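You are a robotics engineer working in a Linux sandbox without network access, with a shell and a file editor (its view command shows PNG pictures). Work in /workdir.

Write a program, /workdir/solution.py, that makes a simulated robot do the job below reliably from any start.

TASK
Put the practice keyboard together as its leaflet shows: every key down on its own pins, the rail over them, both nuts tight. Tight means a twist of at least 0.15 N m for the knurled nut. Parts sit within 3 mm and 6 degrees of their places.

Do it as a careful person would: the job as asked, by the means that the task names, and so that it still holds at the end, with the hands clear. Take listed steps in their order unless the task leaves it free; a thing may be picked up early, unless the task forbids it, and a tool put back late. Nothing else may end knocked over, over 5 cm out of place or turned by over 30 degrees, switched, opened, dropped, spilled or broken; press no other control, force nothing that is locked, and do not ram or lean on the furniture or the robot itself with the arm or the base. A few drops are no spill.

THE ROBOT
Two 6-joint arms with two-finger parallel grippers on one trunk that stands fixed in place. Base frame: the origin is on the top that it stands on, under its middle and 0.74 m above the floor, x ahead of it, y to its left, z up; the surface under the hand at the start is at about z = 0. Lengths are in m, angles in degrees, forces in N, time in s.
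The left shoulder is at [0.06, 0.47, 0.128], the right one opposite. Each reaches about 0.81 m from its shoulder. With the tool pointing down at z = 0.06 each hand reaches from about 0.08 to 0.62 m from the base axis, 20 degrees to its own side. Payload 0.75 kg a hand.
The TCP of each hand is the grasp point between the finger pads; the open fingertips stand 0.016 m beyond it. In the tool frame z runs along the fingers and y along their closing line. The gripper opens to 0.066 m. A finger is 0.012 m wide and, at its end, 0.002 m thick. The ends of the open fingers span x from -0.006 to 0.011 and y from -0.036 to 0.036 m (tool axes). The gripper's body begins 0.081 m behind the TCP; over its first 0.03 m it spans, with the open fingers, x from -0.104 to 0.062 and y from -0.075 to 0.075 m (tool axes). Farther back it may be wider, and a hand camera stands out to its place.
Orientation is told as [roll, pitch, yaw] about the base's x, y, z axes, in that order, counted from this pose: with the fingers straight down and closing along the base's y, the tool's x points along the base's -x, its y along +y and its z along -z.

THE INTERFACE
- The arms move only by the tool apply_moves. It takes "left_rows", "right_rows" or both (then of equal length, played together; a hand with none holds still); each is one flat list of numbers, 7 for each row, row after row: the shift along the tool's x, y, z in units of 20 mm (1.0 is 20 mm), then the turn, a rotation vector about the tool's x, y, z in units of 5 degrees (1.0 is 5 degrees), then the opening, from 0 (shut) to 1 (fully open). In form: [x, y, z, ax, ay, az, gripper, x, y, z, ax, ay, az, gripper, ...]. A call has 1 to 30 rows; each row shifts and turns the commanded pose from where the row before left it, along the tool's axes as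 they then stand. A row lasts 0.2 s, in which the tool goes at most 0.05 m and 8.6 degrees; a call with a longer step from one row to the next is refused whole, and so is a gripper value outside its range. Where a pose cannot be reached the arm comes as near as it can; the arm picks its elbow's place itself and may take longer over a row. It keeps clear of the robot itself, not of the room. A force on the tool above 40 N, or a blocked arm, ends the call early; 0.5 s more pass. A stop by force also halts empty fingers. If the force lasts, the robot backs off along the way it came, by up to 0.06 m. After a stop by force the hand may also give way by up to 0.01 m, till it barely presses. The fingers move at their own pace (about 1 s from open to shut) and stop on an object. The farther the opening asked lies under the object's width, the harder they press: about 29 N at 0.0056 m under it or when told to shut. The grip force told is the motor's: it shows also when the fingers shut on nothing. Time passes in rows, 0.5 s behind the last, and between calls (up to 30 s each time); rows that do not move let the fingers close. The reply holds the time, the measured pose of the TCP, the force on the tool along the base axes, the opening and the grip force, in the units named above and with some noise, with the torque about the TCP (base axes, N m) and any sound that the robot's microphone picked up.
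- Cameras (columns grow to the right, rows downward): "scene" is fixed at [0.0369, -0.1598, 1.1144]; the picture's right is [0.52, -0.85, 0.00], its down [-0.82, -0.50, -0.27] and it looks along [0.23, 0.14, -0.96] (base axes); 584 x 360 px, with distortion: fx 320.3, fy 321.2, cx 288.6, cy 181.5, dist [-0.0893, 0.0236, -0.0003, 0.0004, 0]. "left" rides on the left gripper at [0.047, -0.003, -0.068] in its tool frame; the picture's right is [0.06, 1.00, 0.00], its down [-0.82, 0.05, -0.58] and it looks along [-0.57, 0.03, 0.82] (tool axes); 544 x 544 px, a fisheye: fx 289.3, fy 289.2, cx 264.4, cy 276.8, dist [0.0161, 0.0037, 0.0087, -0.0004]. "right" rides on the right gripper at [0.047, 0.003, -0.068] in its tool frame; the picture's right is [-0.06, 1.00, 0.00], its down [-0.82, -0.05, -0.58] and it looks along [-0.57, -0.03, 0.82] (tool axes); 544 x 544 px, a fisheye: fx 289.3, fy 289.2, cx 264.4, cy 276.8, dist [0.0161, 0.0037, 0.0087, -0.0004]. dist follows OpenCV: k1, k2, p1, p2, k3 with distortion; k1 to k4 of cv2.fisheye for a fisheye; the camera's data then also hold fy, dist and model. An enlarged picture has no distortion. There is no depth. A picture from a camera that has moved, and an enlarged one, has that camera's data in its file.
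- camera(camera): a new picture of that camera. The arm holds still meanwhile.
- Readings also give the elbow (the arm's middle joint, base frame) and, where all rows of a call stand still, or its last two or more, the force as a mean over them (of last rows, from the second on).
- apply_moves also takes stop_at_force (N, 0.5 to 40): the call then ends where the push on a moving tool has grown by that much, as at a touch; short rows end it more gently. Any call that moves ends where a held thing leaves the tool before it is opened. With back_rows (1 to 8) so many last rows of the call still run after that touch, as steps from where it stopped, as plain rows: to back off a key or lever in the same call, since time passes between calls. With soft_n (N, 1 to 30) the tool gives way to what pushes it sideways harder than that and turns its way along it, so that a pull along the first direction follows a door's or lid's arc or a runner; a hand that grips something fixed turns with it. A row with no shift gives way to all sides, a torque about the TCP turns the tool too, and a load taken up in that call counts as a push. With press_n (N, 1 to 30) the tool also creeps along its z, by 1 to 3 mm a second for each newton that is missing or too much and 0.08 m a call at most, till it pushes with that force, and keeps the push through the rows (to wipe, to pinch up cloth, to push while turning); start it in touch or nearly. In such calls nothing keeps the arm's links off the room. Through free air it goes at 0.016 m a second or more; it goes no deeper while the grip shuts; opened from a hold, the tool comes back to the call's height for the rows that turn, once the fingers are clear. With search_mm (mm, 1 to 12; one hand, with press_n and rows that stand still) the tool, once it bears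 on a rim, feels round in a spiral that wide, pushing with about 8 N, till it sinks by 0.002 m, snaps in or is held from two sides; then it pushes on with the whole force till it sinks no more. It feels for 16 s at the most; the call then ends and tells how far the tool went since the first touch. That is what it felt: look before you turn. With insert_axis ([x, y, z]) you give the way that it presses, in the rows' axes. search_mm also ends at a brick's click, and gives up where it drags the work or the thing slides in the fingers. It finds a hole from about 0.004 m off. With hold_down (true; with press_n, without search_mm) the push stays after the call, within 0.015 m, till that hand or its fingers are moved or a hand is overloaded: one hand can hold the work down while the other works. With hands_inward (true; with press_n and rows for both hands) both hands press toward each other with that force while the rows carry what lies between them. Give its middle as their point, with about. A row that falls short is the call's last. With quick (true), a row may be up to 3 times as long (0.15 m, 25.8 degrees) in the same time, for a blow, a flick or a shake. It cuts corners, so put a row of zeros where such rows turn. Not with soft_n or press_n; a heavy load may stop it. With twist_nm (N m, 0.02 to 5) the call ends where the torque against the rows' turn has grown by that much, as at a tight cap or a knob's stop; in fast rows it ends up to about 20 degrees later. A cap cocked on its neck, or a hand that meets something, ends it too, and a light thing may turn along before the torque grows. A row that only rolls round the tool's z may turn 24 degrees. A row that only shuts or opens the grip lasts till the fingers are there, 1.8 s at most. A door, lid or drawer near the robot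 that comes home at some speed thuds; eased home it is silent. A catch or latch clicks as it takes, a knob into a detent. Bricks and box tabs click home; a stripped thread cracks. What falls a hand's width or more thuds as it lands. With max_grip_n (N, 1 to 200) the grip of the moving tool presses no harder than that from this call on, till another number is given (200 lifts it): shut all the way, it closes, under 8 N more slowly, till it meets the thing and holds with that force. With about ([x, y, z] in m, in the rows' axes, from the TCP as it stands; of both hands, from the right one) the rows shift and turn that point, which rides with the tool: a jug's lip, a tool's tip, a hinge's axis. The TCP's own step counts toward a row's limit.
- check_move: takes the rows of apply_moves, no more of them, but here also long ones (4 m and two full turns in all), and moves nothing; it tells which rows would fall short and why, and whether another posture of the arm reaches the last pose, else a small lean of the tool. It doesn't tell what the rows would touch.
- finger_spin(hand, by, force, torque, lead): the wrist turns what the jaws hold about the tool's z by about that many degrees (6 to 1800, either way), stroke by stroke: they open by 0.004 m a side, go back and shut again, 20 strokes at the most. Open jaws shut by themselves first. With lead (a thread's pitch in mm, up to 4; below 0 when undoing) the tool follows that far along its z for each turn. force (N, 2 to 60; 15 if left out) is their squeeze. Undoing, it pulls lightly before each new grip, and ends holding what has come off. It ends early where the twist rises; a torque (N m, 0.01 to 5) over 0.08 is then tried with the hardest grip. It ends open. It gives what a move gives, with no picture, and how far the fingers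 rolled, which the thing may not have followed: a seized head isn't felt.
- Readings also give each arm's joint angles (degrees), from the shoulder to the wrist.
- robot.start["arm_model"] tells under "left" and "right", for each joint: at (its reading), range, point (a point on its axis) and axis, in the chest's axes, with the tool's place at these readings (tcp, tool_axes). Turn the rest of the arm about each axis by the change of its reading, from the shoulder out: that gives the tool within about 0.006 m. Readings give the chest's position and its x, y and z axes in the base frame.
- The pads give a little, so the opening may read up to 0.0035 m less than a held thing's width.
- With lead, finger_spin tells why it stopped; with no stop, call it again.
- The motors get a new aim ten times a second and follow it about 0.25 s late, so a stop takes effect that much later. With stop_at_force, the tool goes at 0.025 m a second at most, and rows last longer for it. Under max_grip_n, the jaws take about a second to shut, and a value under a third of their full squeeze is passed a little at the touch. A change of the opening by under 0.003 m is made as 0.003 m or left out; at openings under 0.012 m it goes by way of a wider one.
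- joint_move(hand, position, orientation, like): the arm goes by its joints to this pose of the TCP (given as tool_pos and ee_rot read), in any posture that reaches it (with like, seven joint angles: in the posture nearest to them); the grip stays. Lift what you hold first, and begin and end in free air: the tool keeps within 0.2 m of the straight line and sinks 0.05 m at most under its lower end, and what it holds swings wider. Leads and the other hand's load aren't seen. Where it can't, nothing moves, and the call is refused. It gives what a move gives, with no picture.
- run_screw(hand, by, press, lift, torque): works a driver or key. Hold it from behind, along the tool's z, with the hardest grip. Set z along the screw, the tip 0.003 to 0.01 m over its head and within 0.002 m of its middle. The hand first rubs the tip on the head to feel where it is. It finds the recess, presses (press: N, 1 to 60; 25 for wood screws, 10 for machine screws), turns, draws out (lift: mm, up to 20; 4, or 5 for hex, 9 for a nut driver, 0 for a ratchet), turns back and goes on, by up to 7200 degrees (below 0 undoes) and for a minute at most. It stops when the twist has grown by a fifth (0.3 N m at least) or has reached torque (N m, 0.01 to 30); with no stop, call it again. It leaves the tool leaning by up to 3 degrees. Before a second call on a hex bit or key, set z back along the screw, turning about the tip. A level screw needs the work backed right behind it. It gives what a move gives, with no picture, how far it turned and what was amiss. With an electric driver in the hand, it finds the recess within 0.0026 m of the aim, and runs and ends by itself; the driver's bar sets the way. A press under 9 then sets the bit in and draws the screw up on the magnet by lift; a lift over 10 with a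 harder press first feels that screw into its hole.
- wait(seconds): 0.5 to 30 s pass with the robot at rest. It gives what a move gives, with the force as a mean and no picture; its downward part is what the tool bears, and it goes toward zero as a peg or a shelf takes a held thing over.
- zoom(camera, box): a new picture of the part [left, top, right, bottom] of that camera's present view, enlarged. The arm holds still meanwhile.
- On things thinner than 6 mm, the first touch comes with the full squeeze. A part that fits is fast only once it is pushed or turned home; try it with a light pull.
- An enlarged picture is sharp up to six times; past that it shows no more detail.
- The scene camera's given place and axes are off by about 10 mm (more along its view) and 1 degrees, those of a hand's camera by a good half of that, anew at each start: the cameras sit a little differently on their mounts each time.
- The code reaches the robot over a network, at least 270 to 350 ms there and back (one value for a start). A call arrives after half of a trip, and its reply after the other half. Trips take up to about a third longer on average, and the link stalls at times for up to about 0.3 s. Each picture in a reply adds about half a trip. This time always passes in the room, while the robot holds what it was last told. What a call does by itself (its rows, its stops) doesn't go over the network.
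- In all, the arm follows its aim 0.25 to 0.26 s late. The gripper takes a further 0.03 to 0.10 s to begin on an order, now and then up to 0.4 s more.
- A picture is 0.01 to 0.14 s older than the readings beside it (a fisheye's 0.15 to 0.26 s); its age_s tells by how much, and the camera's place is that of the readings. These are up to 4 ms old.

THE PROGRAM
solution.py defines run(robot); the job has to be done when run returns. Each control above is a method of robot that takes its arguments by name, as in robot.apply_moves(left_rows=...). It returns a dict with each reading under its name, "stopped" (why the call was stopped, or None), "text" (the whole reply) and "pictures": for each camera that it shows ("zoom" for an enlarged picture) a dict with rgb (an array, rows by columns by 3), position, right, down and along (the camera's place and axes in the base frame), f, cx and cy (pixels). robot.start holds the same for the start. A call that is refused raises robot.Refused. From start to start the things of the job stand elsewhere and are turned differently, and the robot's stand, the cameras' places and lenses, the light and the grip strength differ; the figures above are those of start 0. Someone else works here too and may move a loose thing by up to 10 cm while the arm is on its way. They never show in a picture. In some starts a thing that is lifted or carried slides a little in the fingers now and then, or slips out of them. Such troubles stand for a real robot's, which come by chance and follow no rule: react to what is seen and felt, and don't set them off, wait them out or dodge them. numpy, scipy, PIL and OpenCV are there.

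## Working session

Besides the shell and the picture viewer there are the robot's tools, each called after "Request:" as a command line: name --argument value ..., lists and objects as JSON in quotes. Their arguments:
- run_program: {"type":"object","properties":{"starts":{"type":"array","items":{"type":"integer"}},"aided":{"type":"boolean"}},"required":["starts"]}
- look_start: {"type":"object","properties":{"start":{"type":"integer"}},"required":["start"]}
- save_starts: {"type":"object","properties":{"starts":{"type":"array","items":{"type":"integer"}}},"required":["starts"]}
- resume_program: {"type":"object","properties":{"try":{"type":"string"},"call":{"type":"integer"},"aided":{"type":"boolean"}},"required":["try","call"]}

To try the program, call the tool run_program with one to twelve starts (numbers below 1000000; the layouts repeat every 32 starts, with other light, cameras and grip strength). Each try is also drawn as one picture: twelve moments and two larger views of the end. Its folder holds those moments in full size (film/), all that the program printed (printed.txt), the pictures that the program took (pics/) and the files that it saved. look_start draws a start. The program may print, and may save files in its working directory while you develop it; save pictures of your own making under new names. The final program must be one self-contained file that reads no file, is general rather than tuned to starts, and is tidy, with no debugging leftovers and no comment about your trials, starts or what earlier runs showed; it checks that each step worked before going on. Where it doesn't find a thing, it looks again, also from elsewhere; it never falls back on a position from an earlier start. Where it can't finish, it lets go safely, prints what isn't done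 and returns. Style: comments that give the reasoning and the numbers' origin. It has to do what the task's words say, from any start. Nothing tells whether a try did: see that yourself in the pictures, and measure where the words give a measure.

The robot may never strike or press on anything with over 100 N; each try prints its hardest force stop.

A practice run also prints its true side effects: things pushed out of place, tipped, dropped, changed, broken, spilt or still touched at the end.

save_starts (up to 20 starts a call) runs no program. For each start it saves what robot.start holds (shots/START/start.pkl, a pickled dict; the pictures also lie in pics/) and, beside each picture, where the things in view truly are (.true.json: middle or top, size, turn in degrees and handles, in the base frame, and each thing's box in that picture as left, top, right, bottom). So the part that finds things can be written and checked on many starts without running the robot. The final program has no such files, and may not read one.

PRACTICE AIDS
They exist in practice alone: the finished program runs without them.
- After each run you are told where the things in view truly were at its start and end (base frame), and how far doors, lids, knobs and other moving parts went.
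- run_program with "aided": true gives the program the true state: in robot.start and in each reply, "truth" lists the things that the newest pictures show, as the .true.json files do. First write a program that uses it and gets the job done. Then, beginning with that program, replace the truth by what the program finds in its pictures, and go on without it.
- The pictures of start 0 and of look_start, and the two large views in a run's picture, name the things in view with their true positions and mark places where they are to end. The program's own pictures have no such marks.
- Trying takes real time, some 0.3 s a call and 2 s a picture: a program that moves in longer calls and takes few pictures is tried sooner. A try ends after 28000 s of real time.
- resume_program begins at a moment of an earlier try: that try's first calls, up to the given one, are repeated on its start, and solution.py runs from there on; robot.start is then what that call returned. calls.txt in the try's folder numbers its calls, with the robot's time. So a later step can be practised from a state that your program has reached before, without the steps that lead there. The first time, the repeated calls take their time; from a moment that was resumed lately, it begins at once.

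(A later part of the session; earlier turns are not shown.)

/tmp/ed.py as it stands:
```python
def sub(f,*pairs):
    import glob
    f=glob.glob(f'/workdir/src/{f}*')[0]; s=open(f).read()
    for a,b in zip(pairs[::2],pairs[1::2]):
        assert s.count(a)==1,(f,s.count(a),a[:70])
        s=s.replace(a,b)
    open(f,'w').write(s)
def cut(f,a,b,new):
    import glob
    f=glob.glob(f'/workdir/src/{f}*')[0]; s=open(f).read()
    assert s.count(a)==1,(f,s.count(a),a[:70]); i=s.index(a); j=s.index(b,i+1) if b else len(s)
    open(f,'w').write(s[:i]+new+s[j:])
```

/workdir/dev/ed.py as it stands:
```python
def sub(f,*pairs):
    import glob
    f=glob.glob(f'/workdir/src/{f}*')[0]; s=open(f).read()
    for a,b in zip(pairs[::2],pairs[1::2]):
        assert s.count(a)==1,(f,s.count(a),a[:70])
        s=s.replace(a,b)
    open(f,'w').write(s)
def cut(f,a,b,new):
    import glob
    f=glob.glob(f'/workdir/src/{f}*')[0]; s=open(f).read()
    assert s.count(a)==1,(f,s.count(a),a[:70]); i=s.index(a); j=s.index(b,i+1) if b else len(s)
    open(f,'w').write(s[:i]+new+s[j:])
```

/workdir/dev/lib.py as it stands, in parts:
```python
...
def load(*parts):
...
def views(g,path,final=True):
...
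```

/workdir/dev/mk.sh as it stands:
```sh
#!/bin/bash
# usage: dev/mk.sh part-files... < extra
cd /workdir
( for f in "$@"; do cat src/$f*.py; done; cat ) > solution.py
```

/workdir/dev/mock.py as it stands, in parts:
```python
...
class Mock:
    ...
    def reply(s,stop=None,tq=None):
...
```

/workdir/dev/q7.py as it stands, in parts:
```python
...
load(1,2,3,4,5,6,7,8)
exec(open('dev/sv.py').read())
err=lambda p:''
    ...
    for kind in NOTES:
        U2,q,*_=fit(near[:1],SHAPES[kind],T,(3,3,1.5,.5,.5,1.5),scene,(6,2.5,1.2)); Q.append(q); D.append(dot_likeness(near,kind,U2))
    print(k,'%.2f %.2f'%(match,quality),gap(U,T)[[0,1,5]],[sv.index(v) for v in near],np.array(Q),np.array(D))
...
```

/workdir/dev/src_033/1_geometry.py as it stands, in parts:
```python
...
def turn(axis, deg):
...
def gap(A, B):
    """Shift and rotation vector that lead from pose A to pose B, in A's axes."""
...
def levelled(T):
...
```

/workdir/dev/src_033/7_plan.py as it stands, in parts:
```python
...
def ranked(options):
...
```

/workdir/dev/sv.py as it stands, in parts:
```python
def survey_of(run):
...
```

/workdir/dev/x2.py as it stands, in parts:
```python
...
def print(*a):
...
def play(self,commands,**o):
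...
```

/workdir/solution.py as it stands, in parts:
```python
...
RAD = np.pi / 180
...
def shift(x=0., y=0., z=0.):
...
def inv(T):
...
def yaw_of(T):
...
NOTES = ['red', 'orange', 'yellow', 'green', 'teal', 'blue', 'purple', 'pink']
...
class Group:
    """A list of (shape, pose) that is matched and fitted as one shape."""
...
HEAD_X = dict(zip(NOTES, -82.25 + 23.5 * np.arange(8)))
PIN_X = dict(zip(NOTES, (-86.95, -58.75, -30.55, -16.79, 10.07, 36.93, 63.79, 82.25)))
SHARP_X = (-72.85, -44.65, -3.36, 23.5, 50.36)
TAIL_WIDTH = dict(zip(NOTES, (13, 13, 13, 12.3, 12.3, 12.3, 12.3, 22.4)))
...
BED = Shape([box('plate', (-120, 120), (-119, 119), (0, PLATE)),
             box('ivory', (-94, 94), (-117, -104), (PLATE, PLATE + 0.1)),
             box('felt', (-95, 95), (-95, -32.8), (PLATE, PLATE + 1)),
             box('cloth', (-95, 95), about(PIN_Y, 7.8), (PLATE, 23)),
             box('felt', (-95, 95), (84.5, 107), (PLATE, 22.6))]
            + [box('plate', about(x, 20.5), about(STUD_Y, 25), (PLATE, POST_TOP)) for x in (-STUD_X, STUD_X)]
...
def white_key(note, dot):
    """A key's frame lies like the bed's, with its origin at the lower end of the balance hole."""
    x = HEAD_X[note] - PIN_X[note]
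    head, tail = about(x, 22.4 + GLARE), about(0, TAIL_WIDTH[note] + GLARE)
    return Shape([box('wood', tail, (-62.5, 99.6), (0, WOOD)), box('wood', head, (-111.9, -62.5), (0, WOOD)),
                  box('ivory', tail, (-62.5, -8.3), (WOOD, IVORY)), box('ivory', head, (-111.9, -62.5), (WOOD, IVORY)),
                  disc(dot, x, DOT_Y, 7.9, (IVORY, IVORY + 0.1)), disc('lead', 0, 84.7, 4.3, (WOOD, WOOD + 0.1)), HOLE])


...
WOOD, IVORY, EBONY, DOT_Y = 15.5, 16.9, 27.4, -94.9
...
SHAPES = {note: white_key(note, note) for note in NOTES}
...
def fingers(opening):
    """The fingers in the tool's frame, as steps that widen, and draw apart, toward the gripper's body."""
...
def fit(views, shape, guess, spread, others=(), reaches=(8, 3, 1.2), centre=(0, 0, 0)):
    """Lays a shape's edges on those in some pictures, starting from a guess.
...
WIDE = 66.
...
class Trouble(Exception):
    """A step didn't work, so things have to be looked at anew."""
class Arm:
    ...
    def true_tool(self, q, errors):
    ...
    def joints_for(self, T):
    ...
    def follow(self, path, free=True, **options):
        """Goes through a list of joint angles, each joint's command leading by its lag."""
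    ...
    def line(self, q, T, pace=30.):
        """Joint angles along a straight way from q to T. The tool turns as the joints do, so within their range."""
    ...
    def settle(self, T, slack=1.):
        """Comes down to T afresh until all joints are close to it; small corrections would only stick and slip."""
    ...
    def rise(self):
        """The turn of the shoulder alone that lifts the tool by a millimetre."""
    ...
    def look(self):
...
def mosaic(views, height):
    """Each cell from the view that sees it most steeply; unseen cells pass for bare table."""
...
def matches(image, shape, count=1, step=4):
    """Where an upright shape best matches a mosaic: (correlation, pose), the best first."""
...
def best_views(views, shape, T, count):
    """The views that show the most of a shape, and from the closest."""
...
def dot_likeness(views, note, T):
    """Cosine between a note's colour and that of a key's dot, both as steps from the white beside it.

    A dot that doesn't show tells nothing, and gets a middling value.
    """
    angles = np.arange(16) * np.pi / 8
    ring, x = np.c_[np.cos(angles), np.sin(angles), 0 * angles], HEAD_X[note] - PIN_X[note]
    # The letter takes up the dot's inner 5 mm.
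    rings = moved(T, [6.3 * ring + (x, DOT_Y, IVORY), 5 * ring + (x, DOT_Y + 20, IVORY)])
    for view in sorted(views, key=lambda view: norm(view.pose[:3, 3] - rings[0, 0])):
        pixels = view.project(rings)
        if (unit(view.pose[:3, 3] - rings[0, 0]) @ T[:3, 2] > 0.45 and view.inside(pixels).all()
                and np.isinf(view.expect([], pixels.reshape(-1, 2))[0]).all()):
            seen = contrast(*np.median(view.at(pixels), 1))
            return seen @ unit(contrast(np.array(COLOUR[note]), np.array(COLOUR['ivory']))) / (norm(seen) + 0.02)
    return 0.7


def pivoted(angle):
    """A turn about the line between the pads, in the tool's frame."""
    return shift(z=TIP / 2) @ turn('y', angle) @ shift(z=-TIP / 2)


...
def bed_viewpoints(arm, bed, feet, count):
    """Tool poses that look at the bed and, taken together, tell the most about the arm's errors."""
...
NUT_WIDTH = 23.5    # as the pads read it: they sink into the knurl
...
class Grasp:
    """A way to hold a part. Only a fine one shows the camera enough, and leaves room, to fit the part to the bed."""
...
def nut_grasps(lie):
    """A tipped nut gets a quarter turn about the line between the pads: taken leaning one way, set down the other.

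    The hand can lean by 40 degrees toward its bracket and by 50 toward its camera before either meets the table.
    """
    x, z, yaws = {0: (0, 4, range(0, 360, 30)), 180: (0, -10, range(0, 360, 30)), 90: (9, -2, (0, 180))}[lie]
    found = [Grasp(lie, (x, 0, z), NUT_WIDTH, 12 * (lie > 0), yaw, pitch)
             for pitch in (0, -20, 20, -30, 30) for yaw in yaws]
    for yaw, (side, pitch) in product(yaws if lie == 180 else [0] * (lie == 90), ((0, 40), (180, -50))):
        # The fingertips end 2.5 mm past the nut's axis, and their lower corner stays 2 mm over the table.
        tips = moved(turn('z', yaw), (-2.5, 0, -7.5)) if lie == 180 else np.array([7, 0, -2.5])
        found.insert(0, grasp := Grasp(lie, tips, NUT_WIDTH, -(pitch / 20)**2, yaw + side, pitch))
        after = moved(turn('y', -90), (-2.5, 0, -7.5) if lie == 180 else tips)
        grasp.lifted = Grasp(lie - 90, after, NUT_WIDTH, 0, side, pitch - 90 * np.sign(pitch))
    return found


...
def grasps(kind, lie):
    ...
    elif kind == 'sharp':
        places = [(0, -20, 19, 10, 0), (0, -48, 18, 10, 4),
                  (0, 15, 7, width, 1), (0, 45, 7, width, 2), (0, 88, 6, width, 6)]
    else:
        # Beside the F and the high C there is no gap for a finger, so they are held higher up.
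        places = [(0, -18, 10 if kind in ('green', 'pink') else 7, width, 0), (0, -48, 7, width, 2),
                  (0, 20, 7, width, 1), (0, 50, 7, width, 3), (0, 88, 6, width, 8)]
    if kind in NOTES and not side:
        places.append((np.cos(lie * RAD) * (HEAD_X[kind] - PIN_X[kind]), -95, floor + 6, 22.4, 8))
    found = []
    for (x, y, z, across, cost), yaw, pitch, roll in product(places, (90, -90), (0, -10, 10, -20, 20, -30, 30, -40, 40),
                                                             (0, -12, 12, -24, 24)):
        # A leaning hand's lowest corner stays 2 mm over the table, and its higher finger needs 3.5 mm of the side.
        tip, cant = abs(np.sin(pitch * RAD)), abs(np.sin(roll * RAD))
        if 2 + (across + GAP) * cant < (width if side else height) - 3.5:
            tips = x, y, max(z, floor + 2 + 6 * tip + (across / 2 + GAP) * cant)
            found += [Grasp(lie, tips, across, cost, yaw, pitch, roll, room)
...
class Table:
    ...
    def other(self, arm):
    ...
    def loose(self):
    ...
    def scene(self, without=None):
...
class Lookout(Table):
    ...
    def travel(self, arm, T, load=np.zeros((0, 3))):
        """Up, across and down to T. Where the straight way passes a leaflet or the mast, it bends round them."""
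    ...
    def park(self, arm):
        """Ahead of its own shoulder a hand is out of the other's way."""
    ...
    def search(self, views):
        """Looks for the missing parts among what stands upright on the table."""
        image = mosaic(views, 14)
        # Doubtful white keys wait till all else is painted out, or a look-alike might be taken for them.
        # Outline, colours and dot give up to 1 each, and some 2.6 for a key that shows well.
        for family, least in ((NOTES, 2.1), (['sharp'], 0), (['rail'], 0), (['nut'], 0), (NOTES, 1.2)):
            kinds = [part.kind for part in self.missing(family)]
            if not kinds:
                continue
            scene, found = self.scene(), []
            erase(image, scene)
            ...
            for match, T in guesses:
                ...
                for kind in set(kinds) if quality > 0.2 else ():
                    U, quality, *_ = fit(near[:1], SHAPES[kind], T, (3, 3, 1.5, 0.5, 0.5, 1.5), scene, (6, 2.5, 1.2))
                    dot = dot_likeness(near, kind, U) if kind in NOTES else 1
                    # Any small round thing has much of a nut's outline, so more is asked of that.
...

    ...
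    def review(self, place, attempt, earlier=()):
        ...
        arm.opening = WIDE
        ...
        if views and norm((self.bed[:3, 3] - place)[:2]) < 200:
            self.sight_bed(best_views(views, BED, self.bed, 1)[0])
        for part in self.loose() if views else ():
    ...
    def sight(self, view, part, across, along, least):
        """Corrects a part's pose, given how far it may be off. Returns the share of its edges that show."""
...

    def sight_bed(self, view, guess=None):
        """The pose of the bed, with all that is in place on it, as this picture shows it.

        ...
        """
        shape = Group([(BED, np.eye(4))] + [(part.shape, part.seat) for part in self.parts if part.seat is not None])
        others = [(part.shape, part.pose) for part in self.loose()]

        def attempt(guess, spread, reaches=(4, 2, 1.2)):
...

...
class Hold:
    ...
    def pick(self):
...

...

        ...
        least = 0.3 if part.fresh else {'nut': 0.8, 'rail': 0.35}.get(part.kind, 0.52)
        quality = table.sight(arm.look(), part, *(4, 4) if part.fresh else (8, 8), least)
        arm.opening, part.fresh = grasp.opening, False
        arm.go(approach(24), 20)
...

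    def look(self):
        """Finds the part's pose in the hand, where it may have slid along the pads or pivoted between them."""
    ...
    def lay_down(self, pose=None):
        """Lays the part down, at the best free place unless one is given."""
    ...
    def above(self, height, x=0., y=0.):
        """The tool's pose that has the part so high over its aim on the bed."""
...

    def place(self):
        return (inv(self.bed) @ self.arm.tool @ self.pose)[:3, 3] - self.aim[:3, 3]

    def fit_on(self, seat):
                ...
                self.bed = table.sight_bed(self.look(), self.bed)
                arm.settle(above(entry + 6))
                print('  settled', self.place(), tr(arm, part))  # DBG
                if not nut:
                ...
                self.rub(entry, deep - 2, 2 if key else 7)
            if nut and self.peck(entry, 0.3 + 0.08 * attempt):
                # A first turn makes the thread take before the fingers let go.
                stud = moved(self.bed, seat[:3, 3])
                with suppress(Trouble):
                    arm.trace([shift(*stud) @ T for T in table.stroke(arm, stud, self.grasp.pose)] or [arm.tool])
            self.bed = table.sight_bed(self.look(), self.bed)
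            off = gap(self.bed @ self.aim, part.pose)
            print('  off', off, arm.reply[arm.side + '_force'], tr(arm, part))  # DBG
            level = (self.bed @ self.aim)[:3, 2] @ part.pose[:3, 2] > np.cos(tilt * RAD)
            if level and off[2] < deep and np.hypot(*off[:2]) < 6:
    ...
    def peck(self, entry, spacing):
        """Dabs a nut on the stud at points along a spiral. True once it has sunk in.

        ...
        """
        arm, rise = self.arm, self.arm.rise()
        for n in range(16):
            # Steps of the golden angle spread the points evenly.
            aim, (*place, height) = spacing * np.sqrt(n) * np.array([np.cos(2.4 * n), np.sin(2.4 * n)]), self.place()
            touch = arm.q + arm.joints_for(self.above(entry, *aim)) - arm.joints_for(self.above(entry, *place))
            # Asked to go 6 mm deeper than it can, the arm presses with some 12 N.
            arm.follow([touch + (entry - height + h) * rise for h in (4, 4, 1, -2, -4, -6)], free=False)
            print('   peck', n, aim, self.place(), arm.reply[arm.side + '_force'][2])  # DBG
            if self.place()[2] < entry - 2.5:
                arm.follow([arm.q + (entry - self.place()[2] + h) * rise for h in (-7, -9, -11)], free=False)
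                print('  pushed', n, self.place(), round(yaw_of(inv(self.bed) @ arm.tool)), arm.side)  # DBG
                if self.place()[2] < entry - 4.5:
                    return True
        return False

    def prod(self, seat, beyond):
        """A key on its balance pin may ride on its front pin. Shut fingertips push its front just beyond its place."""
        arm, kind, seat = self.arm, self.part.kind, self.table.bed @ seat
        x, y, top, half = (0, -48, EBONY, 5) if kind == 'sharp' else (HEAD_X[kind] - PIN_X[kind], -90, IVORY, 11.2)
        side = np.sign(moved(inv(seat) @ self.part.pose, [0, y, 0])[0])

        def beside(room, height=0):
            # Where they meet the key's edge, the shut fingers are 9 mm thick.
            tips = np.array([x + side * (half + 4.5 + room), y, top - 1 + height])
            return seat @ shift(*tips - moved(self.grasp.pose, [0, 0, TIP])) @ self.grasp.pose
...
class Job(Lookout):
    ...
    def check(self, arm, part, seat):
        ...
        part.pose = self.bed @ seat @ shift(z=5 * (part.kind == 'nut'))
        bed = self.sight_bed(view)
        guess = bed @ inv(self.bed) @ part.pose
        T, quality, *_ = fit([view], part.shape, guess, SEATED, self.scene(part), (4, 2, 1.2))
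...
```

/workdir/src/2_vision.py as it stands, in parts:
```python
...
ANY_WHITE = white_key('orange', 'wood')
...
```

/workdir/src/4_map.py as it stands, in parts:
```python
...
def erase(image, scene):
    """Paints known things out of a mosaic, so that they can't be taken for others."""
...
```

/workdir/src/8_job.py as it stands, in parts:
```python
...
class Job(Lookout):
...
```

```bash
cd /workdir; cp -r src dev/src_035; python3 - <<'E'
import sys; sys.path.insert(0,'dev')
from ed import *
sub(2,"SHARP_X = (","ASIDE = {note: HEAD_X[note] - PIN_X[note] for note in NOTES}    # how far a key's head lies beside its tail\nSHARP_X = (",
 "    x = HEAD_X[note] - PIN_X[note]\n    head,","    x = ASIDE[note]\n    head,")
sub(4,"0 * angles], HEAD_X[note] - PIN_X[note]","0 * angles], ASIDE[note]",
"def pivoted(angle):",'''def refit(view, kind, T, aside, others):
    """Pose and quality for a kind of part where a look-alike was found, whose head lies so far beside its tail.

    White keys differ in that, so they are tried with their tails in line and with their heads in line.
    """
    return max((fit([view], SHAPES[kind], T @ shift(x), (3, 3, 1.5, 0.5, 0.5, 1.5), others, (6, 2.5, 1.2))[:2]
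                for x in {0, aside - ASIDE.get(kind, 0)}), key=lambda found: found[1])


def pivoted(angle):''')
sub(7,"(HEAD_X[kind] - PIN_X[kind]), -95","ASIDE[kind], -95",
"""             for pitch in (0, -20, 20, -30, 30) for yaw in yaws]
""","""             for pitch in (0, -20, 20, -30, 30) for yaw in yaws]
    # Where there is no room for that, a nut on its side is taken by its faces.
    found += [Grasp(lie, (7, 0, z), 14, 14, yaw, pitch)
              for pitch in (0, -20, 20, -40, 40) for yaw in (90, -90) if lie == 90]
""")
sub(8,"""                    U, quality, *_ = fit(near[:1], SHAPES[kind], T, (3, 3, 1.5, 0.5, 0.5, 1.5), scene, (6, 2.5, 1.2))
""","""                    U, quality = refit(near[0], kind, T, 0, scene)
""",
"(HEAD_X[kind] - PIN_X[kind], -90, IVORY, 11.2)","(ASIDE[kind], -90, IVORY, 11.2)",
"""    def sight_bed(self, view, guess=None):""",'''    def confirm(self, view, part):
        """From afar, two white keys of like colours may have been mixed up. From close by, their outlines tell."""
        def worth(other):
            T, quality = refit(view, other.kind, part.pose, ASIDE[part.kind], self.scene(part))
            return (quality + dot_likeness([view], other.kind, T)) * (quality > 0.8 or other is part), T

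        others = [other for other in self.parts if other.kind in NOTES and other.seat is None]
        # A wrong outline has a quarter of its edges elsewhere; between equal ones chance makes less than 0.1.
        (_, T), other = max(((worth(other), other) for other in others),
                            key=lambda found: found[0][0] + 0.15 * (found[1] is part))
        if other is not part:
            part.pose, other.pose = other.pose, T
            raise Trouble(f'this is the {other.kind} key')

    def assembly(self):
        return Group([(BED, np.eye(4))] + [(part.shape, part.seat) for part in self.parts if part.seat is not None])

    def find_bed(self, view, arm):
        """Sights the bed. If that picture doesn't do, this empty hand looks for it from several sides."""
        with suppress(Trouble):
            return self.sight_bed(view)
        self.park(self.other(arm))
        arm.opening, views, shape = WIDE, [], self.assembly()
        for T in bed_viewpoints(arm, self.bed, self.feet, 6):
            self.travel(arm, T)
            views.append(arm.look())
        self.park(arm)
        # The keys' tops, where there are any, stand 40 high, and the bare bed's pattern 12 to 23.
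        found = matches(mosaic(views, min(15 + 3 * len(shape.members), 37)), shape) if views else []
        if not found:
            raise Trouble('the bed is not to be found')
        self.bed = found[0][1]
        return self.sight_bed(best_views(views, shape, self.bed, 1)[0])

    def sight_bed(self, view, guess=None):''',
"""        shape = Group([(BED, np.eye(4))] + [(part.shape, part.seat) for part in self.parts if part.seat is not None])
        others = [(part.shape, part.pose) for part in self.loose()]
""","""        shape, others = self.assembly(), [(part.shape, part.pose) for part in self.loose()]
""",
"self.sight_bed(best_views(views, BED, self.bed, 1)[0])","self.find_bed(best_views(views, BED, self.bed, 1)[0], arm)",
"""                    self.sight_bed(view)
            self.hold.lay_down()""","""                    self.find_bed(view, self.other(arm))
            self.hold.lay_down()""",
"""        quality = table.sight(arm.look(), part, *(4, 4) if part.fresh else (8, 8), least)
""","""        quality = table.sight(view := arm.look(), part, *(4, 4) if part.fresh else (8, 8), least)
        if part.kind in NOTES:
            table.confirm(view, part)
""",
"""    def place(self):
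        return (inv(self.bed) @ self.arm.tool @ self.pose)[:3, 3] - self.aim[:3, 3]
""","""    def place(self, tool=None):
        \"\"\"Where the part is, counted from its aim.\"\"\"
        return (inv(self.bed) @ (self.arm.tool if tool is None else tool) @ self.pose)[:3, 3] - self.aim[:3, 3]
""",
"""                arm.settle(above(entry + 6))
""","""                # A nut goes the rest of the way by the shoulder alone, and so on a slant.
                arm.settle(arm.true_tool(arm.joints_for(above(entry)) + 6 * arm.rise(), arm.errors) if nut
                           else above(entry + 6))
""",
"""            if nut and self.peck(entry, 0.3 + 0.08 * attempt):
""","""            if nut and self.peck(entry, 0.3 + 0.08 * attempt):
""",
"""or [arm.tool])
""","""or [arm.tool])
                # Tipped over beside the stud, it touches the pads with its rim only, and they close by 2.5 mm more.
                if arm.width < NUT_WIDTH - 2.2:
                    raise Trouble('it has tipped in the fingers')
""")
cut(8,"        arm, rise = self.arm, self.arm.rise()\n","    def prod(",'''        arm, rise = self.arm, self.arm.rise()
        # Asked to go so much deeper than it can, the arm presses with some 12 N: 6 mm at 380 mm from the shoulder,
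        # and less where it is folded and so stiffer. Much more would tip the nut in the fingers.
        give = np.clip(6 / (380 * RAD * rise[1])**2, 2.5, 6)
        for n in range(16):
            # Steps of the golden angle spread the points evenly.
            aim = spacing * np.sqrt(n) * np.array([np.cos(2.4 * n), np.sin(2.4 * n)])
            level = arm.q + (entry - self.place()[2]) * rise
            place = self.place(arm.true_tool(level, arm.errors))[:2]
            touch = level + arm.joints_for(self.above(entry, *aim)) - arm.joints_for(self.above(entry, *place))
            arm.follow([touch + h * rise for h in (4, 4, 1, -give / 3, -give / 1.5, -give)], free=False)
            print('   peck', n, aim, self.place(), arm.reply[arm.side + '_force'][2])  # DBG
            # For as long as the nut follows, it is led on down to where its thread begins.
            asked = entry - give
            while asked > entry - 10 and (height := self.place()[2]) < asked + 0.6 * give:
                step = asked - max(height - give, entry - 11)
                arm.play([arm.command - share * step * rise for share in (0.35, 0.7, 1)])
                asked -= step
                print('  pushed', n, self.place(), round(yaw_of(inv(self.bed) @ arm.tool)), arm.side, asked, arm.reply[arm.side + '_force'][2])  # DBG
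            if self.place()[2] < entry - 4.5:
                return True
        return False

''')
E
cat dev/x2.py | dev/mk.sh 1 2 3 4 5 6 7 8; python3 dev/names.py; grep -n "HEAD_X" solution.py; cat dev/mock.py
```

```text
unused [] []
243:HEAD_X = dict(zip(NOTES, -82.25 + 23.5 * np.arange(8)))
245:ASIDE = {note: HEAD_X[note] - PIN_X[note] for note in NOTES}    # how far a key's head lies beside its tail
257:            + [box(note, about(HEAD_X[note], 20), (-115.8, -105.1), (PLATE, PLATE + 0.2)) for note in NOTES])
# kinematic stand-in for the robot, only to catch code errors: python3 dev/mock.py LAYOUT [carry:roll ...] [from=N]
import sys,os; sys.path.insert(0,'/workdir/dev')
from lib import *
from lay import layout
exec(compile(open('/workdir/solution.py').read(),'solution.py','exec'))
N=int(sys.argv[1]); DROP=dict(tuple(map(int,a.split(':'))) for a in sys.argv[2:] if ':' in a); FROM=max([int(a[5:]) for a in sys.argv if a.startswith('from=')]+[0])
os.makedirs(f'/tmp/mock{N}',exist_ok=True); os.chdir(f'/tmp/mock{N}'); open('log.txt','w')
class Mock:
    class Refused(Exception): pass
    def __init__(s):
        s.start=Fake(N).start; s.t=0; s.T={}; s.w={}; s.held={}; s.carries=0; s.turned={}; s.cache={}
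        for side in SIGN:
            a=Arm(s,side); s.T[side]=forward(side,a.q); s.w[side]=66
        import lib
        L=[list(lib.true_pose(globals(),k)) for k in layout(N)]; s.things=[l for l in L if l[0]]
        s.bed=[T for k,T in s.things if k=='bed'][0]
        if sum(k=='nut' for k,_ in s.things)<2: s.things.append(['nut',flat(560,-450,0)])
        for kind,seats in STEPS[:FROM]:
            th=[t for t in s.things if t[0]==kind and t[1][2,3]<5][0]; th[1]=s.bed@seats[0]
        s.card=(Shape([box('ivory',(0,400),(-210,210),(0,0.5))],step=500),flat(max(515,s.bed[0,3]+170),s.bed[1,3],0))
    def reply(s,stop=None,tq=None):
        r=dict(t=round(s.t,1),stopped=stop,text='')
        for side in SIGN:
            T=s.T[side]; r[side+'_tool_pos']=list(T[:3,3]/1000); r[side+'_ee_rot']=list(Rotation.from_matrix((T@turn('y',180))[:3,:3]).as_euler('xyz',degrees=True))
            r[side+'_opening']=s.w[side]/1000; r[side+'_force']=[0,0,0]; r[side+'_ft_torque']=[0,0,tq or 0]; r[side+'_joint angles']=[0]*7
        return r
    def joint_move(s,hand,position,orientation,like): return s.reply()
    def on_stud(s,th): return th[0]=='nut' and min(np.hypot(*(moved(s.bed,[x,STUD_Y,0])-th[1][:3,3])[:2]) for x in (-108,108))<4 and th[1][2,3]<67.5
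    def apply_moves(s,twist_nm=None,**kw):
        (key,rows),=kw.items(); side=key[:-5]; rows=np.reshape(rows,(-1,7)); assert len(rows)<=30; s.t+=0.9; tq=0
        for r in rows:
            assert np.linalg.norm(r[:3])<=2.5 and (np.linalg.norm(r[3:6])*5<=8.6 or abs(r[:5]).max()<1e-6 and abs(r[5])*5<=24) and 0<=r[6]<=1,r
            s.t+=0.2; s.T[side]=T=s.T[side]@nudge(np.r_[r[:3]*20,r[3:6]*5]); want=66*r[6]
            if side in s.held and want>s.w[side]:
                th,_=s.held.pop(side)
                if not any(h[0] is th for h in s.held.values()): s.land(th)
            if side in s.held:
                th,rel=s.held[side]
                if s.on_stud(th):
                    s.turned[id(th)]=s.turned.get(id(th),0)+r[5]*5
                    if s.turned[id(th)]>2160:
                        tq=0.33
                        if twist_nm: return s.reply('twist',tq)
                else: th[1]=T@rel
                if s.carries in DROP and T[2,3]>110:
                    roll=DROP.pop(s.carries); sh=SHAPES[th[0]]; s.held.pop(side); s.w[side]=0; rng=np.random.default_rng(0)
                    for i in range(2000):
                        U=flat(*th[1][:2,3]+rng.normal(0,10+i/10,2),yaw_of(th[1])+rng.normal(0,20))@sh.lie(roll)
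                        if min((BED if k=='bed' else SHAPES[k]).distance(moved(inv(V)@U,sh.points[::5])).min() for k,V in s.things if V is not th[1])>10: break
                    th[1]=U; return s.reply('the held thing left the tool')
            elif want<1:
                s.w[side]=0
                for th in s.things:
                    if th[0]!='bed':
                        line=moved(inv(th[1])@T,[(0,y,12) for y in np.arange(-20,20,0.2)]); inside=SHAPES[th[0]].distance(line)==0
                        if inside.any(): s.w[side]=min(inside.sum()*0.2-0.8,23.5); s.held[side]=th,inv(T)@th[1]; s.carries+=1
            else: s.w[side]=want
        return s.reply(None,tq)
    def land(s,th):
        for kind,seats in STEPS:
            for seat in seats:
                if kind==th[0] and abs(gap(s.bed@seat,th[1])[[0,1,5]]).max()<3 and th[1][2,3]>15: th[1]=s.bed@seat@shift(z=5*(kind=='nut')); return
        p=Part(th[0]); p.pose=th[1]; th[1]=p.at_rest()
    def camera(s,camera):
        s.t+=1; C=s.T[camera]@MOUNT[camera]; p=dict(s.start['pictures'][camera]); p.update(position=list(C[:3,3]/1000),right=C[:3,0],down=C[:3,1],along=C[:3,2])
        a=Arm(s,camera); a.width=s.w[camera]; v=View(p,a,inverse(camera,s.T[camera])); px=np.stack(np.meshgrid(np.arange(544.),np.arange(544.)),-1).reshape(-1,2)
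        c=v.expect([(BED if k=='bed' else SHAPES[k],T) for k,T in s.things]+[s.card,(TABLE,np.eye(4))],px)[1]
        p['rgb']=cv2.GaussianBlur(np.nan_to_num(c,nan=50).reshape(544,544,3).clip(0,255),(0,0),0.7).astype(np.uint8); return dict(pictures={camera:p})
m=Mock()
if FROM:
    def prepare(self):
        self.bed=m.bed; self.feet=np.array([(m.card[1][0,3],y) for y in np.arange(-210,210,6)+m.bed[1,3]])
        for k,T in m.things:
            if k!='bed': [p for p in self.parts if p.kind==k and p.pose is None][0].pose=T
    Job.prepare=prepare
run(m); builtins.print('t',m.t)
```

```bash
cd /workdir; export OMP_NUM_THREADS=1; (timeout 560 python3 dev/o11.py runs/035_start308 runs/035_start30[0-7] runs/035_start309 runs/035_start31* runs/034* > /tmp/o11.out 2>&1 &) ; timeout 560 python3 dev/mock.py 8 from=6 2:90 2>&1 | tail; grep -v "^  " /tmp/mock8/log.txt | cut -c1-150; cat /tmp/o11.out
```

```text
pink: the held thing left the tool @ 10
The keyboard is together and both nuts are tight. @ 109
cpu 237
t 1014.000000000056
purple right -18/90/0/0 goal t 0.0
pink left -18/90/0/0 (array([139.63,  57.01]), -15) t 4.9
pink: the held thing left the tool
FREE pink left 90 30/90/0/0 14.0 True
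pink right -18/90/0/0 goal t 205.6
sharp left -20/90/0/0 goal t 153.0
sharp left -20/90/0/0 goal t 288.8
sharp right -20/90/0/0 goal t 254.6
sharp right -20/90/0/0 goal t 379.7
sharp right -20/90/0/0 goal t 419.6
rail left 0/90/20/0 goal t 344.9
nut right 0/30/0/0 (array([111.8 , -61.41]), 0) t 462.8
nut left 0/30/0/0 goal t 512.6
tighten left 45 -1.0 t 608.0
A nut is tight; it stood 0.33 and 0.33 N m.
nut right 0/0/0/0 goal t 557.3
tighten right 46 -1.0 t 836.6
A nut is tight; it stood 0.33 and 0.33 N m.
The keyboard is together and both nuts are tight.
runs/035_start308 20 18 ['red differs [-659.     98.83    0.      0.      0.    -13.38]', 'orange differs [664.95  65.05   0.     0.     0.    15.87]'] 50s
runs/035_start300 12 18 [] 37s
runs/035_start301 13 18 ['nut MISSING'] 37s
runs/035_start302 14 18 [] 37s
runs/035_start303 15 18 [] 38s
runs/035_start304 16 18 [] 40s
```

```bash
cd /workdir; export OMP_NUM_THREADS=1; sed -i 's/U2,q,\*_=fit(near\[:1\],SHAPES\[kind\],T,(3,3,1.5,.5,.5,1.5),scene,(6,2.5,1.2))/U2,q=refit(near[0],kind,T,0,scene)/' dev/q7.py; python3 dev/q7.py runs/035_start308 | head -8; cat /tmp/o11.out
```

```text
yellow 0.89 0.45 [-1.43  1.97 -0.93] [1, 0] [0.49 0.38 0.66 0.47 0.35 0.46 0.62 0.34] [ 0.53  0.81  0.88  0.66 -0.24 -0.55 -0.35  0.12]
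orange 0.88 0.54 [ 0.16 -1.49  0.8 ] [4, 3] [0.46 0.41 0.43 0.41 0.4  0.39 0.35 0.51] [ 0.53  0.82  0.91  0.6  -0.26 -0.56 -0.3   0.39]
blue 0.87 0.58 [-0.27  2.31 -0.2 ] [16, 15] [0.5  0.74 0.66 0.49 0.76 0.94 0.63 0.49] [-0.3  -0.51 -0.55  0.08  0.77  0.96  0.48 -0.06]
teal 0.86 0.74 [ 0.69 -0.86  1.18] [7, 6] [0.63 0.74 0.68 0.56 0.86 0.65 0.59 0.37] [-0.65 -0.52 -0.39  0.37  0.95  0.8  -0.14 -0.59]
purple 0.85 0.45 [-1.54  2.64 -1.15] [13, 14] [0.42 0.55 0.83 0.36 0.44 0.56 0.94 0.48] [ 0.29 -0.11 -0.38 -0.28  0.13  0.58  0.92  0.63]
red 0.81 0.54 [1.92 2.53 2.12] [13, 14] [0.42 0.54 0.36 0.36 0.48 0.37 0.35 0.46] [ 0.94  0.86  0.63  0.14 -0.5  -0.39  0.4   0.83]
green 0.79 0.54 [-0.02  3.88  0.67] [13, 14] [0.85 0.73 0.6  0.97 0.58 0.67 0.61 0.38] [ 0.    0.41  0.7   0.93  0.59  0.   -0.35 -0.2 ]
pink 0.72 0.26 [-2.08 -0.38  3.01] [4, 5] [0.42 0.24 0.36 0.41 0.28 0.24 0.36 0.68] [ 0.25  0.03 -0.05 -0.11 -0.08  0.14  0.37  0.34]
runs/035_start308 20 18 ['red differs [-659.     98.83    0.      0.      0.    -13.38]', 'orange differs [664.95  65.05   0.     0.     0.    15.87]'] 50s
runs/035_start300 12 18 [] 37s
runs/035_start301 13 18 ['nut MISSING'] 37s
runs/035_start302 14 18 [] 37s
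runs/035_start303 15 18 [] 38s
runs/035_start304 16 18 [] 40s
```

View /workdir/pics/m.png

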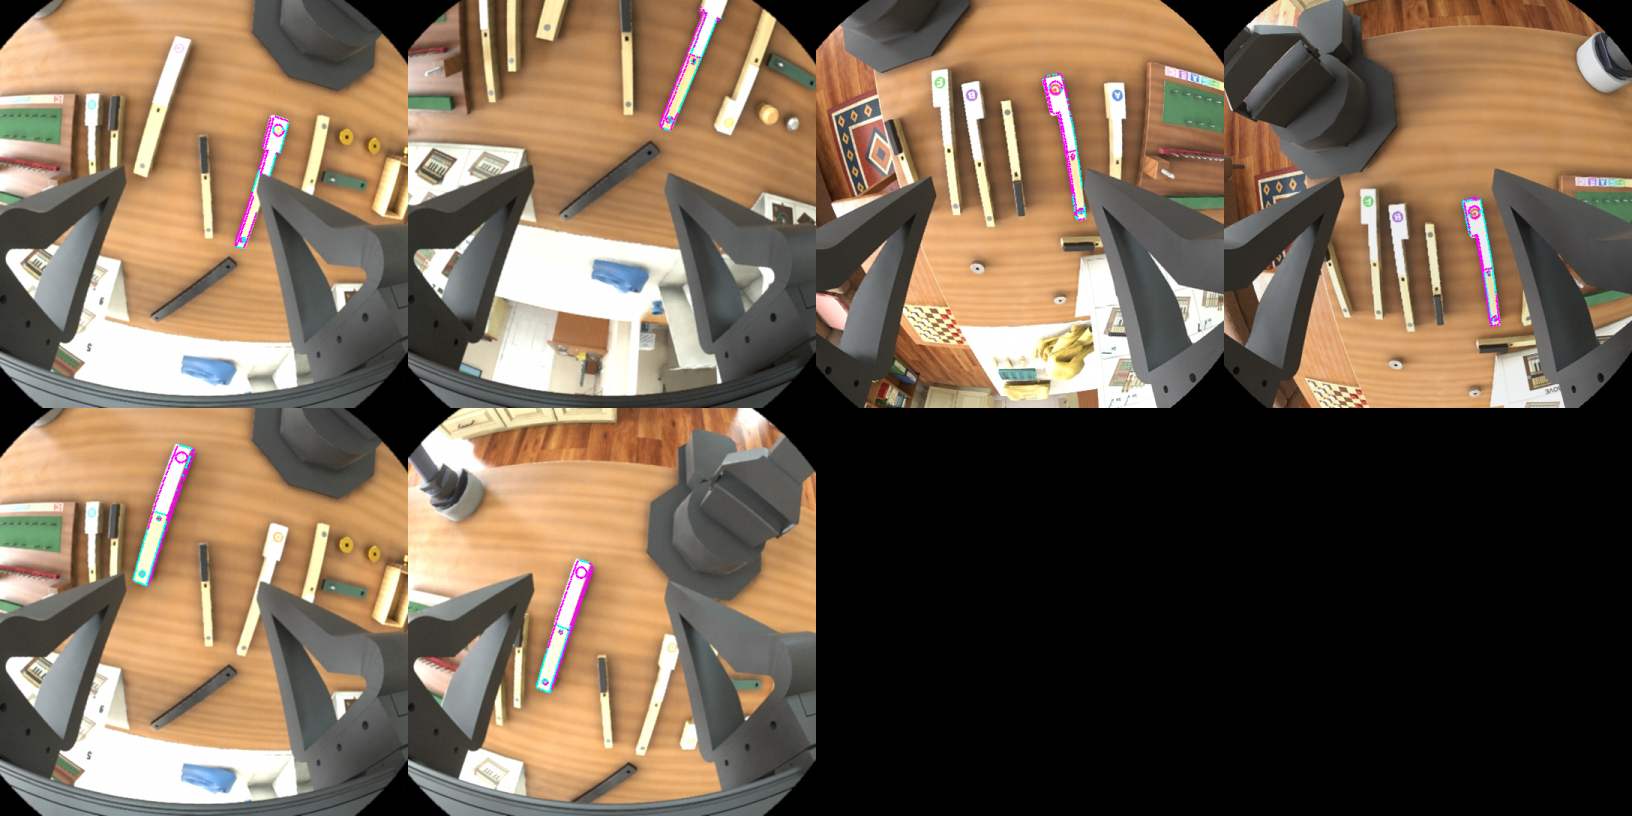

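```bash
cd /workdir; export OMP_NUM_THREADS=1; cat > dev/r4.py <<'E'
import sys; sys.path.insert(0,'dev')
from lib import *
load(1,2,3,4,5,6,7,8)
exec(open('dev/sv.py').read())
st,S,sv,truth=survey_of(sys.argv[1])
image=mosaic(sv,14); scene=[(BED,S['bed'])]; erase(image,scene); shape=ANY_WHITE
g=matches(image,shape,12,4)
for match,T0 in g:
    near=best_views(sv,shape,T0,2)
    T,quality,*_=fit(near,shape,T0,(6,8,1.5,.5,.5,3),scene,(10,5,2.5,1.2))
    k,U=min(truth,key=lambda t:norm((t[1]-T)[:2,3])); 
    if norm((U-T)[:2,3])>25 or k not in NOTES: continue
    print(k,'from truth',['%.2f'%fit([v],SHAPES[k],U,(3,3,1.5,.5,.5,1.5),scene,(6,2.5,1.2))[1] for v in near],gap(U,T),gap(U,T0)[[0,1,5]])
    for name,f in dict(now=lambda kind:refit(near[0],kind,T,0,scene)[1],
        wide=lambda kind:fit(near[:1],SHAPES[kind],T,(6,8,1.5,.5,.5,3),scene,(10,5,2.5,1.2))[1],
        raw=lambda kind:fit(near[:1],SHAPES[kind],T0,(6,8,1.5,.5,.5,3),scene,(10,5,2.5,1.2))[1],
        lev=lambda kind:refit(near[0],kind,levelled(T),0,scene)[1]).items():
        Q=np.array([f(kind) for kind in NOTES]); i=NOTES.index(k); print('   ',name,Q,'%.2f'%(Q[i]-np.delete(Q,i).max()))
E
python3 dev/r4.py runs/035_start308; cat /tmp/o11.out | tail -8
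```

```text
yellow from truth ['0.66', '0.72'] [-1.43  1.97  1.66 -0.38  0.09 -0.93] [-1.91  0.31 -1.  ]
    now [0.49 0.38 0.66 0.47 0.35 0.46 0.62 0.34] 0.04
    wide [0.3  0.38 0.66 0.31 0.35 0.45 0.62 0.34] 0.04
    raw [0.31 0.38 0.66 0.3  0.35 0.46 0.62 0.34] 0.04
    lev [0.49 0.38 0.66 0.47 0.35 0.45 0.62 0.33] 0.04
orange from truth ['0.41', '0.59'] [ 0.16 -1.49  1.26 -0.05  0.22  0.8 ] [ 0.84 -0.52  0.  ]
    now [0.46 0.41 0.43 0.41 0.4  0.39 0.35 0.51] -0.10
    wide [0.45 0.41 0.43 0.41 0.4  0.39 0.34 0.5 ] -0.10
    raw [0.45 0.41 0.42 0.42 0.39 0.4  0.34 0.5 ] -0.09
    lev [0.45 0.41 0.42 0.42 0.4  0.4  0.35 0.51] -0.10
blue from truth ['0.94', '0.78'] [-0.27  2.31 -0.82 -0.02  0.15 -0.2 ] [1.54 1.77 0.  ]
    now [0.5  0.74 0.66 0.49 0.76 0.94 0.63 0.49] 0.18
    wide [0.5  0.74 0.65 0.48 0.75 0.94 0.62 0.5 ] 0.19
    raw [0.5  0.74 0.65 0.48 0.75 0.94 0.61 0.5 ] 0.19
    lev [0.5  0.73 0.65 0.48 0.76 0.94 0.62 0.5 ] 0.18
teal from truth ['0.81', '0.82'] [ 0.69 -0.86  1.88 -0.35  1.18  1.18] [0.97 0.22 2.  ]
    now [0.63 0.74 0.68 0.56 0.86 0.65 0.59 0.37] 0.12
    wide [0.63 0.74 0.43 0.56 0.86 0.65 0.42 0.37] 0.13
    raw [0.6  0.68 0.44 0.56 0.82 0.64 0.42 0.34] 0.13
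    lev [0.61 0.69 0.66 0.56 0.82 0.65 0.57 0.34] 0.13
purple from truth ['0.86', '0.84'] [-1.54  2.64 -0.72 -0.12 -0.04 -1.15] [ 1.04  2.47 -2.  ]
    now [0.42 0.55 0.83 0.36 0.44 0.56 0.94 0.48] 0.11
    wide [0.41 0.56 0.81 0.3  0.44 0.56 0.92 0.48] 0.11
    raw [0.28 0.51 0.78 0.26 0.39 0.51 0.87 0.33] 0.09
    lev [0.38 0.51 0.79 0.34 0.4  0.52 0.89 0.46] 0.10
red from truth ['0.42', '0.63'] [ 1.92  2.53 -0.52 -0.11  0.13  2.12] [2.33 1.67 2.  ]
    now [0.42 0.54 0.36 0.36 0.48 0.37 0.35 0.46] -0.12
    wide [0.4  0.53 0.36 0.35 0.48 0.37 0.29 0.44] -0.13
    raw [0.43 0.5  0.32 0.38 0.48 0.39 0.31 0.44] -0.07
    lev [0.43 0.51 0.37 0.38 0.48 0.39 0.36 0.45] -0.08
green from truth ['0.92', '0.82'] [-0.02  3.88 -0.71 -0.11  0.13  0.67] [2.49 3.68 0.  ]
    now [0.85 0.73 0.6  0.97 0.58 0.67 0.61 0.38] 0.11
    wide [0.85 0.7  0.6  0.97 0.6  0.67 0.56 0.39] 0.11
    raw [0.85 0.48 0.57 0.97 0.57 0.67 0.5  0.36] 0.11
    lev [0.85 0.69 0.6  0.97 0.54 0.67 0.53 0.3 ] 0.12
pink from truth ['0.68', '0.66'] [-2.08 -0.38  1.5  -0.11 -0.19  3.01] [-0.88  0.89  3.  ]
    now [0.42 0.24 0.36 0.41 0.28 0.24 0.36 0.68] 0.27
    wide [0.42 0.26 0.22 0.41 0.28 0.24 0.22 0.68] 0.27
    raw [0.42 0.26 0.23 0.42 0.28 0.24 0.22 0.68] 0.26
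    lev [0.42 0.25 0.37 0.42 0.28 0.25 0.36 0.68] 0.26
runs/035_start308 20 18 ['red differs [-659.     98.83    0.      0.      0.    -13.38]', 'orange differs [664.95  65.05   0.     0.     0.    15.87]'] 50s
runs/035_start300 12 18 [] 37s
runs/035_start301 13 18 ['nut MISSING'] 37s
runs/035_start302 14 18 [] 37s
runs/035_start303 15 18 [] 38s
runs/035_start304 16 18 [] 40s
runs/035_start305 17 18 [] 39s
runs/035_start306 18 18 [] 40s
```

```bash
cd /workdir; pkill -f o11.py; python3 - <<'E'
import sys; sys.path.insert(0,'dev')
from ed import *
cut(4,"def refit(","def pivoted(","")
sub(8,"""                    U, quality = refit(near[0], kind, T, 0, scene)
""","""                    U, quality, *_ = fit(near[:1], SHAPES[kind], T, (3, 3, 1.5, 0.5, 0.5, 1.5), scene, (6, 2.5, 1.2))
""")
cut(8,"    def confirm(","    def assembly(",'''    def confirm(self, view, part):
        """From afar, two white keys of like colours may have been mixed up. From close by, their outlines tell."""
        found = []
        for other in self.parts:
            # Each key that it might be is tried with the tails in line, and with the heads in line.
            for x in {0, ASIDE[part.kind] - ASIDE[other.kind]} if other.kind in NOTES and other.seat is None else ():
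                T, quality, *_ = fit([view], other.shape, part.pose @ shift(x), (2, 1, 1, 0.4, 0.4, 1.5),
                                     self.scene(part), (5, 2.5, 1.2))
                # A wrong outline has a quarter of its edges elsewhere; between equal ones chance makes under 0.1.
                if other is part or quality > 0.8:
                    found.append((-quality - dot_likeness([view], other.kind, T) - 0.15 * (other is part), other, T))
        _, other, T = ranked(found)[0]
        if other is not part:
            part.pose, other.pose = other.pose, T
            raise Trouble(f'this is the {other.kind} key')

''')
E
sed -i 's/U2,q=refit(near\[0\],kind,T,0,scene)/U2,q,*_=fit(near[:1],SHAPES[kind],T,(3,3,1.5,.5,.5,1.5),scene,(6,2.5,1.2))/' dev/q7.py
cat dev/x2.py | dev/mk.sh 1 2 3 4 5 6 7 8; python3 dev/names.py; cat dev/resume.py; grep -n "peck\|nut" runs/035_start303/calls.txt | head -3; python3 dev/resume.py 035_start303 14; python3 dev/resume.py 035_start307 13
```

```text
unused [] []
# python3 dev/resume.py RUN STEP  -> dev/xr.py (state at the start of that step), prints the call
import sys,pickle,glob,re,base64,numpy as np
run=glob.glob(f'/workdir/runs/{sys.argv[1]}')[0]; k=int(sys.argv[2])
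S=[s for s in pickle.load(open(run+'/states.pkl','rb')) if sum(p[2] is not None for p in s['parts'])==k][0]
calls=[(int(m[1]),float(m[2])) for l in open(run+'/calls.txt') if (m:=re.match(r'\s*(\d+)\D+([\d.]+)',l))]
L=open(run+'/calls.txt').read().split('\n')
n=max(c for c,t in calls if t<=S['t']+0.06); print(run,'step',k,'t',S['t'],'call',n)
L=lambda a: None if a is None else np.round(a,5).tolist()
st=dict(bed=L(S['bed']),feet=np.round(S['feet'],1).tolist(),parts=[(a,L(b),L(c)) for a,b,c in S['parts']],arms=[tuple(map(L,a)) for a in S['arms']])
open('/workdir/dev/xr.py','w').write(f'''
STATE={st!r}; STEPS0=STEPS; STEPS_DONE={k}
_ainit=Arm.__init__
def ainit(self,robot,side):
    r=robot.wait(seconds=0.5); r['pictures']={{s:dict(position=[0,0,0]) for s in SIGN}}; robot.start.update(r); _ainit(self,robot,side)
Arm.__init__=ainit
def prepare(self):
    A=lambda a: None if a is None else np.array(a)
    self.bed,self.feet=A(STATE['bed']),A(STATE['feet']).reshape(-1,2)
    for p,(_,b,c) in zip(self.parts,STATE['parts']): p.pose,p.seat=A(b),A(c)
    for arm,a in zip(self.arms,STATE['arms']): arm.errors,arm.lag,_=map(A,a); arm.opening=max(arm.width,20); arm.anchor()
Job.prepare=prepare
_inst=Job.install; COUNT=[0]
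def install2(self,kind,seats):
    COUNT[0]+=1
    if COUNT[0]>STEPS_DONE: _inst(self,kind,seats)
Job.install=install2
''')
/workdir/runs/035_start303 step 14 t 1354.1 call 630
/workdir/runs/035_start307 step 13 t 1271.3 call 592
```

```bash
cd /workdir; python3 - <<'E'
s=open('dev/mock.py').read()
s=s.replace("os.makedirs(","BEDMOVE=[int(a[4:]) for a in sys.argv if a.startswith('bed=')]; SWAP='swap' in sys.argv\nos.makedirs(",1)
s=s.replace("                if s.carries in DROP and","""                if s.carries in BEDMOVE and T[2,3]>110:
                    BEDMOVE.remove(s.carries); M=shift(-20,-85*np.sign(s.bed[1,3]))@s.bed@turn('z',7)@inv(s.bed); s.bed=M@s.bed
                    for t in s.things:
                        if t is not th and (t[0]=='bed' or t[1][2,3]>15): t[1]=M@t[1]
                if s.carries in DROP and""")
s=s.replace("    Job.prepare=prepare","""        if SWAP: a,b=self.parts[FROM:FROM+2]; a.pose,b.pose=b.pose,a.pose
    Job.prepare=prepare""")
open('dev/mock.py','w').write(s)
E
export OMP_NUM_THREADS=1; (timeout 570 python3 dev/mock.py 9 from=4 swap > /tmp/m9.out 2>&1 &); timeout 570 python3 dev/mock.py 8 from=12 bed=1 2>&1 | tail; grep -v "^  [^b]" /tmp/mock8/log.txt | cut -c1-150 | head -40; cat /tmp/m9.out;  grep -v "^  " /tmp/mock9/log.txt | cut -c1-150 | head -40
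```

```text
The keyboard is together and both nuts are tight. @ 50
cpu 101
t 600.8999999999966
sharp right -20/90/0/0 goal t 0.0
  bed 3 ['0.02', '0.02', '0.89'] [-81.88 -30.26   0.18  -0.04   0.01   7.  ]
  bed 4 ['0.85'] [-0.07  0.06 -0.03 -0.02  0.06 -0.  ]
  bed 5 ['0.82'] [-0.   -0.03 -0.04 -0.01  0.08  0.  ]
  bed 6 ['0.77'] [-0.02  0.02 -0.06 -0.03  0.04  0.  ]
rail left 0/90/0/0 goal t 4.9
  bed 10 ['0.88'] [-0.02 -0.   -0.06 -0.04  0.07  0.01]
  bed 11 ['0.88'] [ 0.02 -0.02 -0.04 -0.01  0.08 -0.01]
  bed 12 ['0.88'] [ 0.01  0.02 -0.05  0.01  0.07 -0.  ]
  bed 13 ['0.87'] [ 0.   -0.01 -0.07 -0.01  0.03  0.  ]
nut right 0/30/0/0 (array([111.8 , -61.41]), 0) t 47.7
nut left 0/30/0/0 goal t 97.9
  bed 21 ['0.89'] [-0.06 -0.01 -0.19 -0.01  0.13 -0.01]
  bed 22 ['0.84'] [-0.02  0.   -0.21 -0.    0.16 -0.01]
  bed 23 ['0.88'] [ 0.01  0.05  0.05 -0.03  0.12  0.02]
  bed 24 ['0.88'] [ 0.02  0.01  0.16 -0.    0.06  0.  ]
tighten left 46 -1.0 t 191.3
  bed 25 ['0.85'] [-0.05 -0.05 -0.23  0.    0.19 -0.02]
  bed 26 ['0.84'] [ 0.02  0.01 -0.23  0.01  0.18  0.  ]
  bed 27 ['0.83'] [-0.   -0.01 -0.25  0.01  0.19 -0.  ]
  bed 28 ['0.83'] [ 0.    0.01 -0.24  0.01  0.18  0.  ]
  bed 29 ['0.83'] [-0.   -0.   -0.24  0.01  0.19 -0.  ]
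  bed 30 ['0.83'] [-0.    0.   -0.24  0.01  0.19 -0.  ]
  bed 31 ['0.87'] [ 0.02 -0.01 -0.18 -0.04  0.14 -0.  ]
  bed 32 ['0.83'] [-0.01  0.   -0.23  0.01  0.17 -0.  ]
  bed 33 ['0.89'] [-0.03  0.01 -0.2  -0.04  0.21  0.02]
A nut is tight; it stood 0.33 and 0.33 N m.
nut right 0/0/0/0 goal t 142.6
  bed 37 ['0.85'] [ 0.1   0.04  0.05 -0.05  0.05 -0.01]
  bed 38 ['0.88'] [-0.01 -0.05  0.03 -0.01  0.06 -0.02]
  bed 39 ['0.84'] [ 0.08  0.04  0.01 -0.03  0.03  0.  ]
  bed 40 ['0.90'] [ 0.02 -0.05  0.   -0.02 -0.02  0.02]
tighten right 46 -1.0 t 423.3
  bed 41 ['0.88'] [-0.17  0.04  0.08  0.02  0.15 -0.04]
  bed 42 ['0.87'] [ 0.09 -0.03  0.03  0.01  0.06  0.02]
  bed 43 ['0.87'] [ 0.01 -0.01  0.04 -0.    0.06  0.  ]
  bed 44 ['0.87'] [-0.    0.01  0.03  0.01  0.06 -0.  ]
  bed 45 ['0.87'] [0.01 0.   0.01 0.02 0.04 0.  ]
  bed 46 ['0.87'] [-0.   -0.02  0.   -0.    0.04  0.  ]
  bed 47 ['0.88'] [-0.1   0.01  0.04 -0.    0.12 -0.03]
teal right -18/90/0/0 goal t 0.0
teal: this is the blue key
teal left -18/90/-20/0 goal t 46.7
blue right -18/90/0/0 goal t 17.2
purple right -18/90/0/0 goal t 126.3
pink left -18/90/0/0 (array([139.63,  57.01]), -15) t 92.9
pink right -18/90/0/0 goal t 167.6
sharp left -20/90/0/0 goal t 208.7
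sharp right -20/90/0/0 goal t 249.6
```

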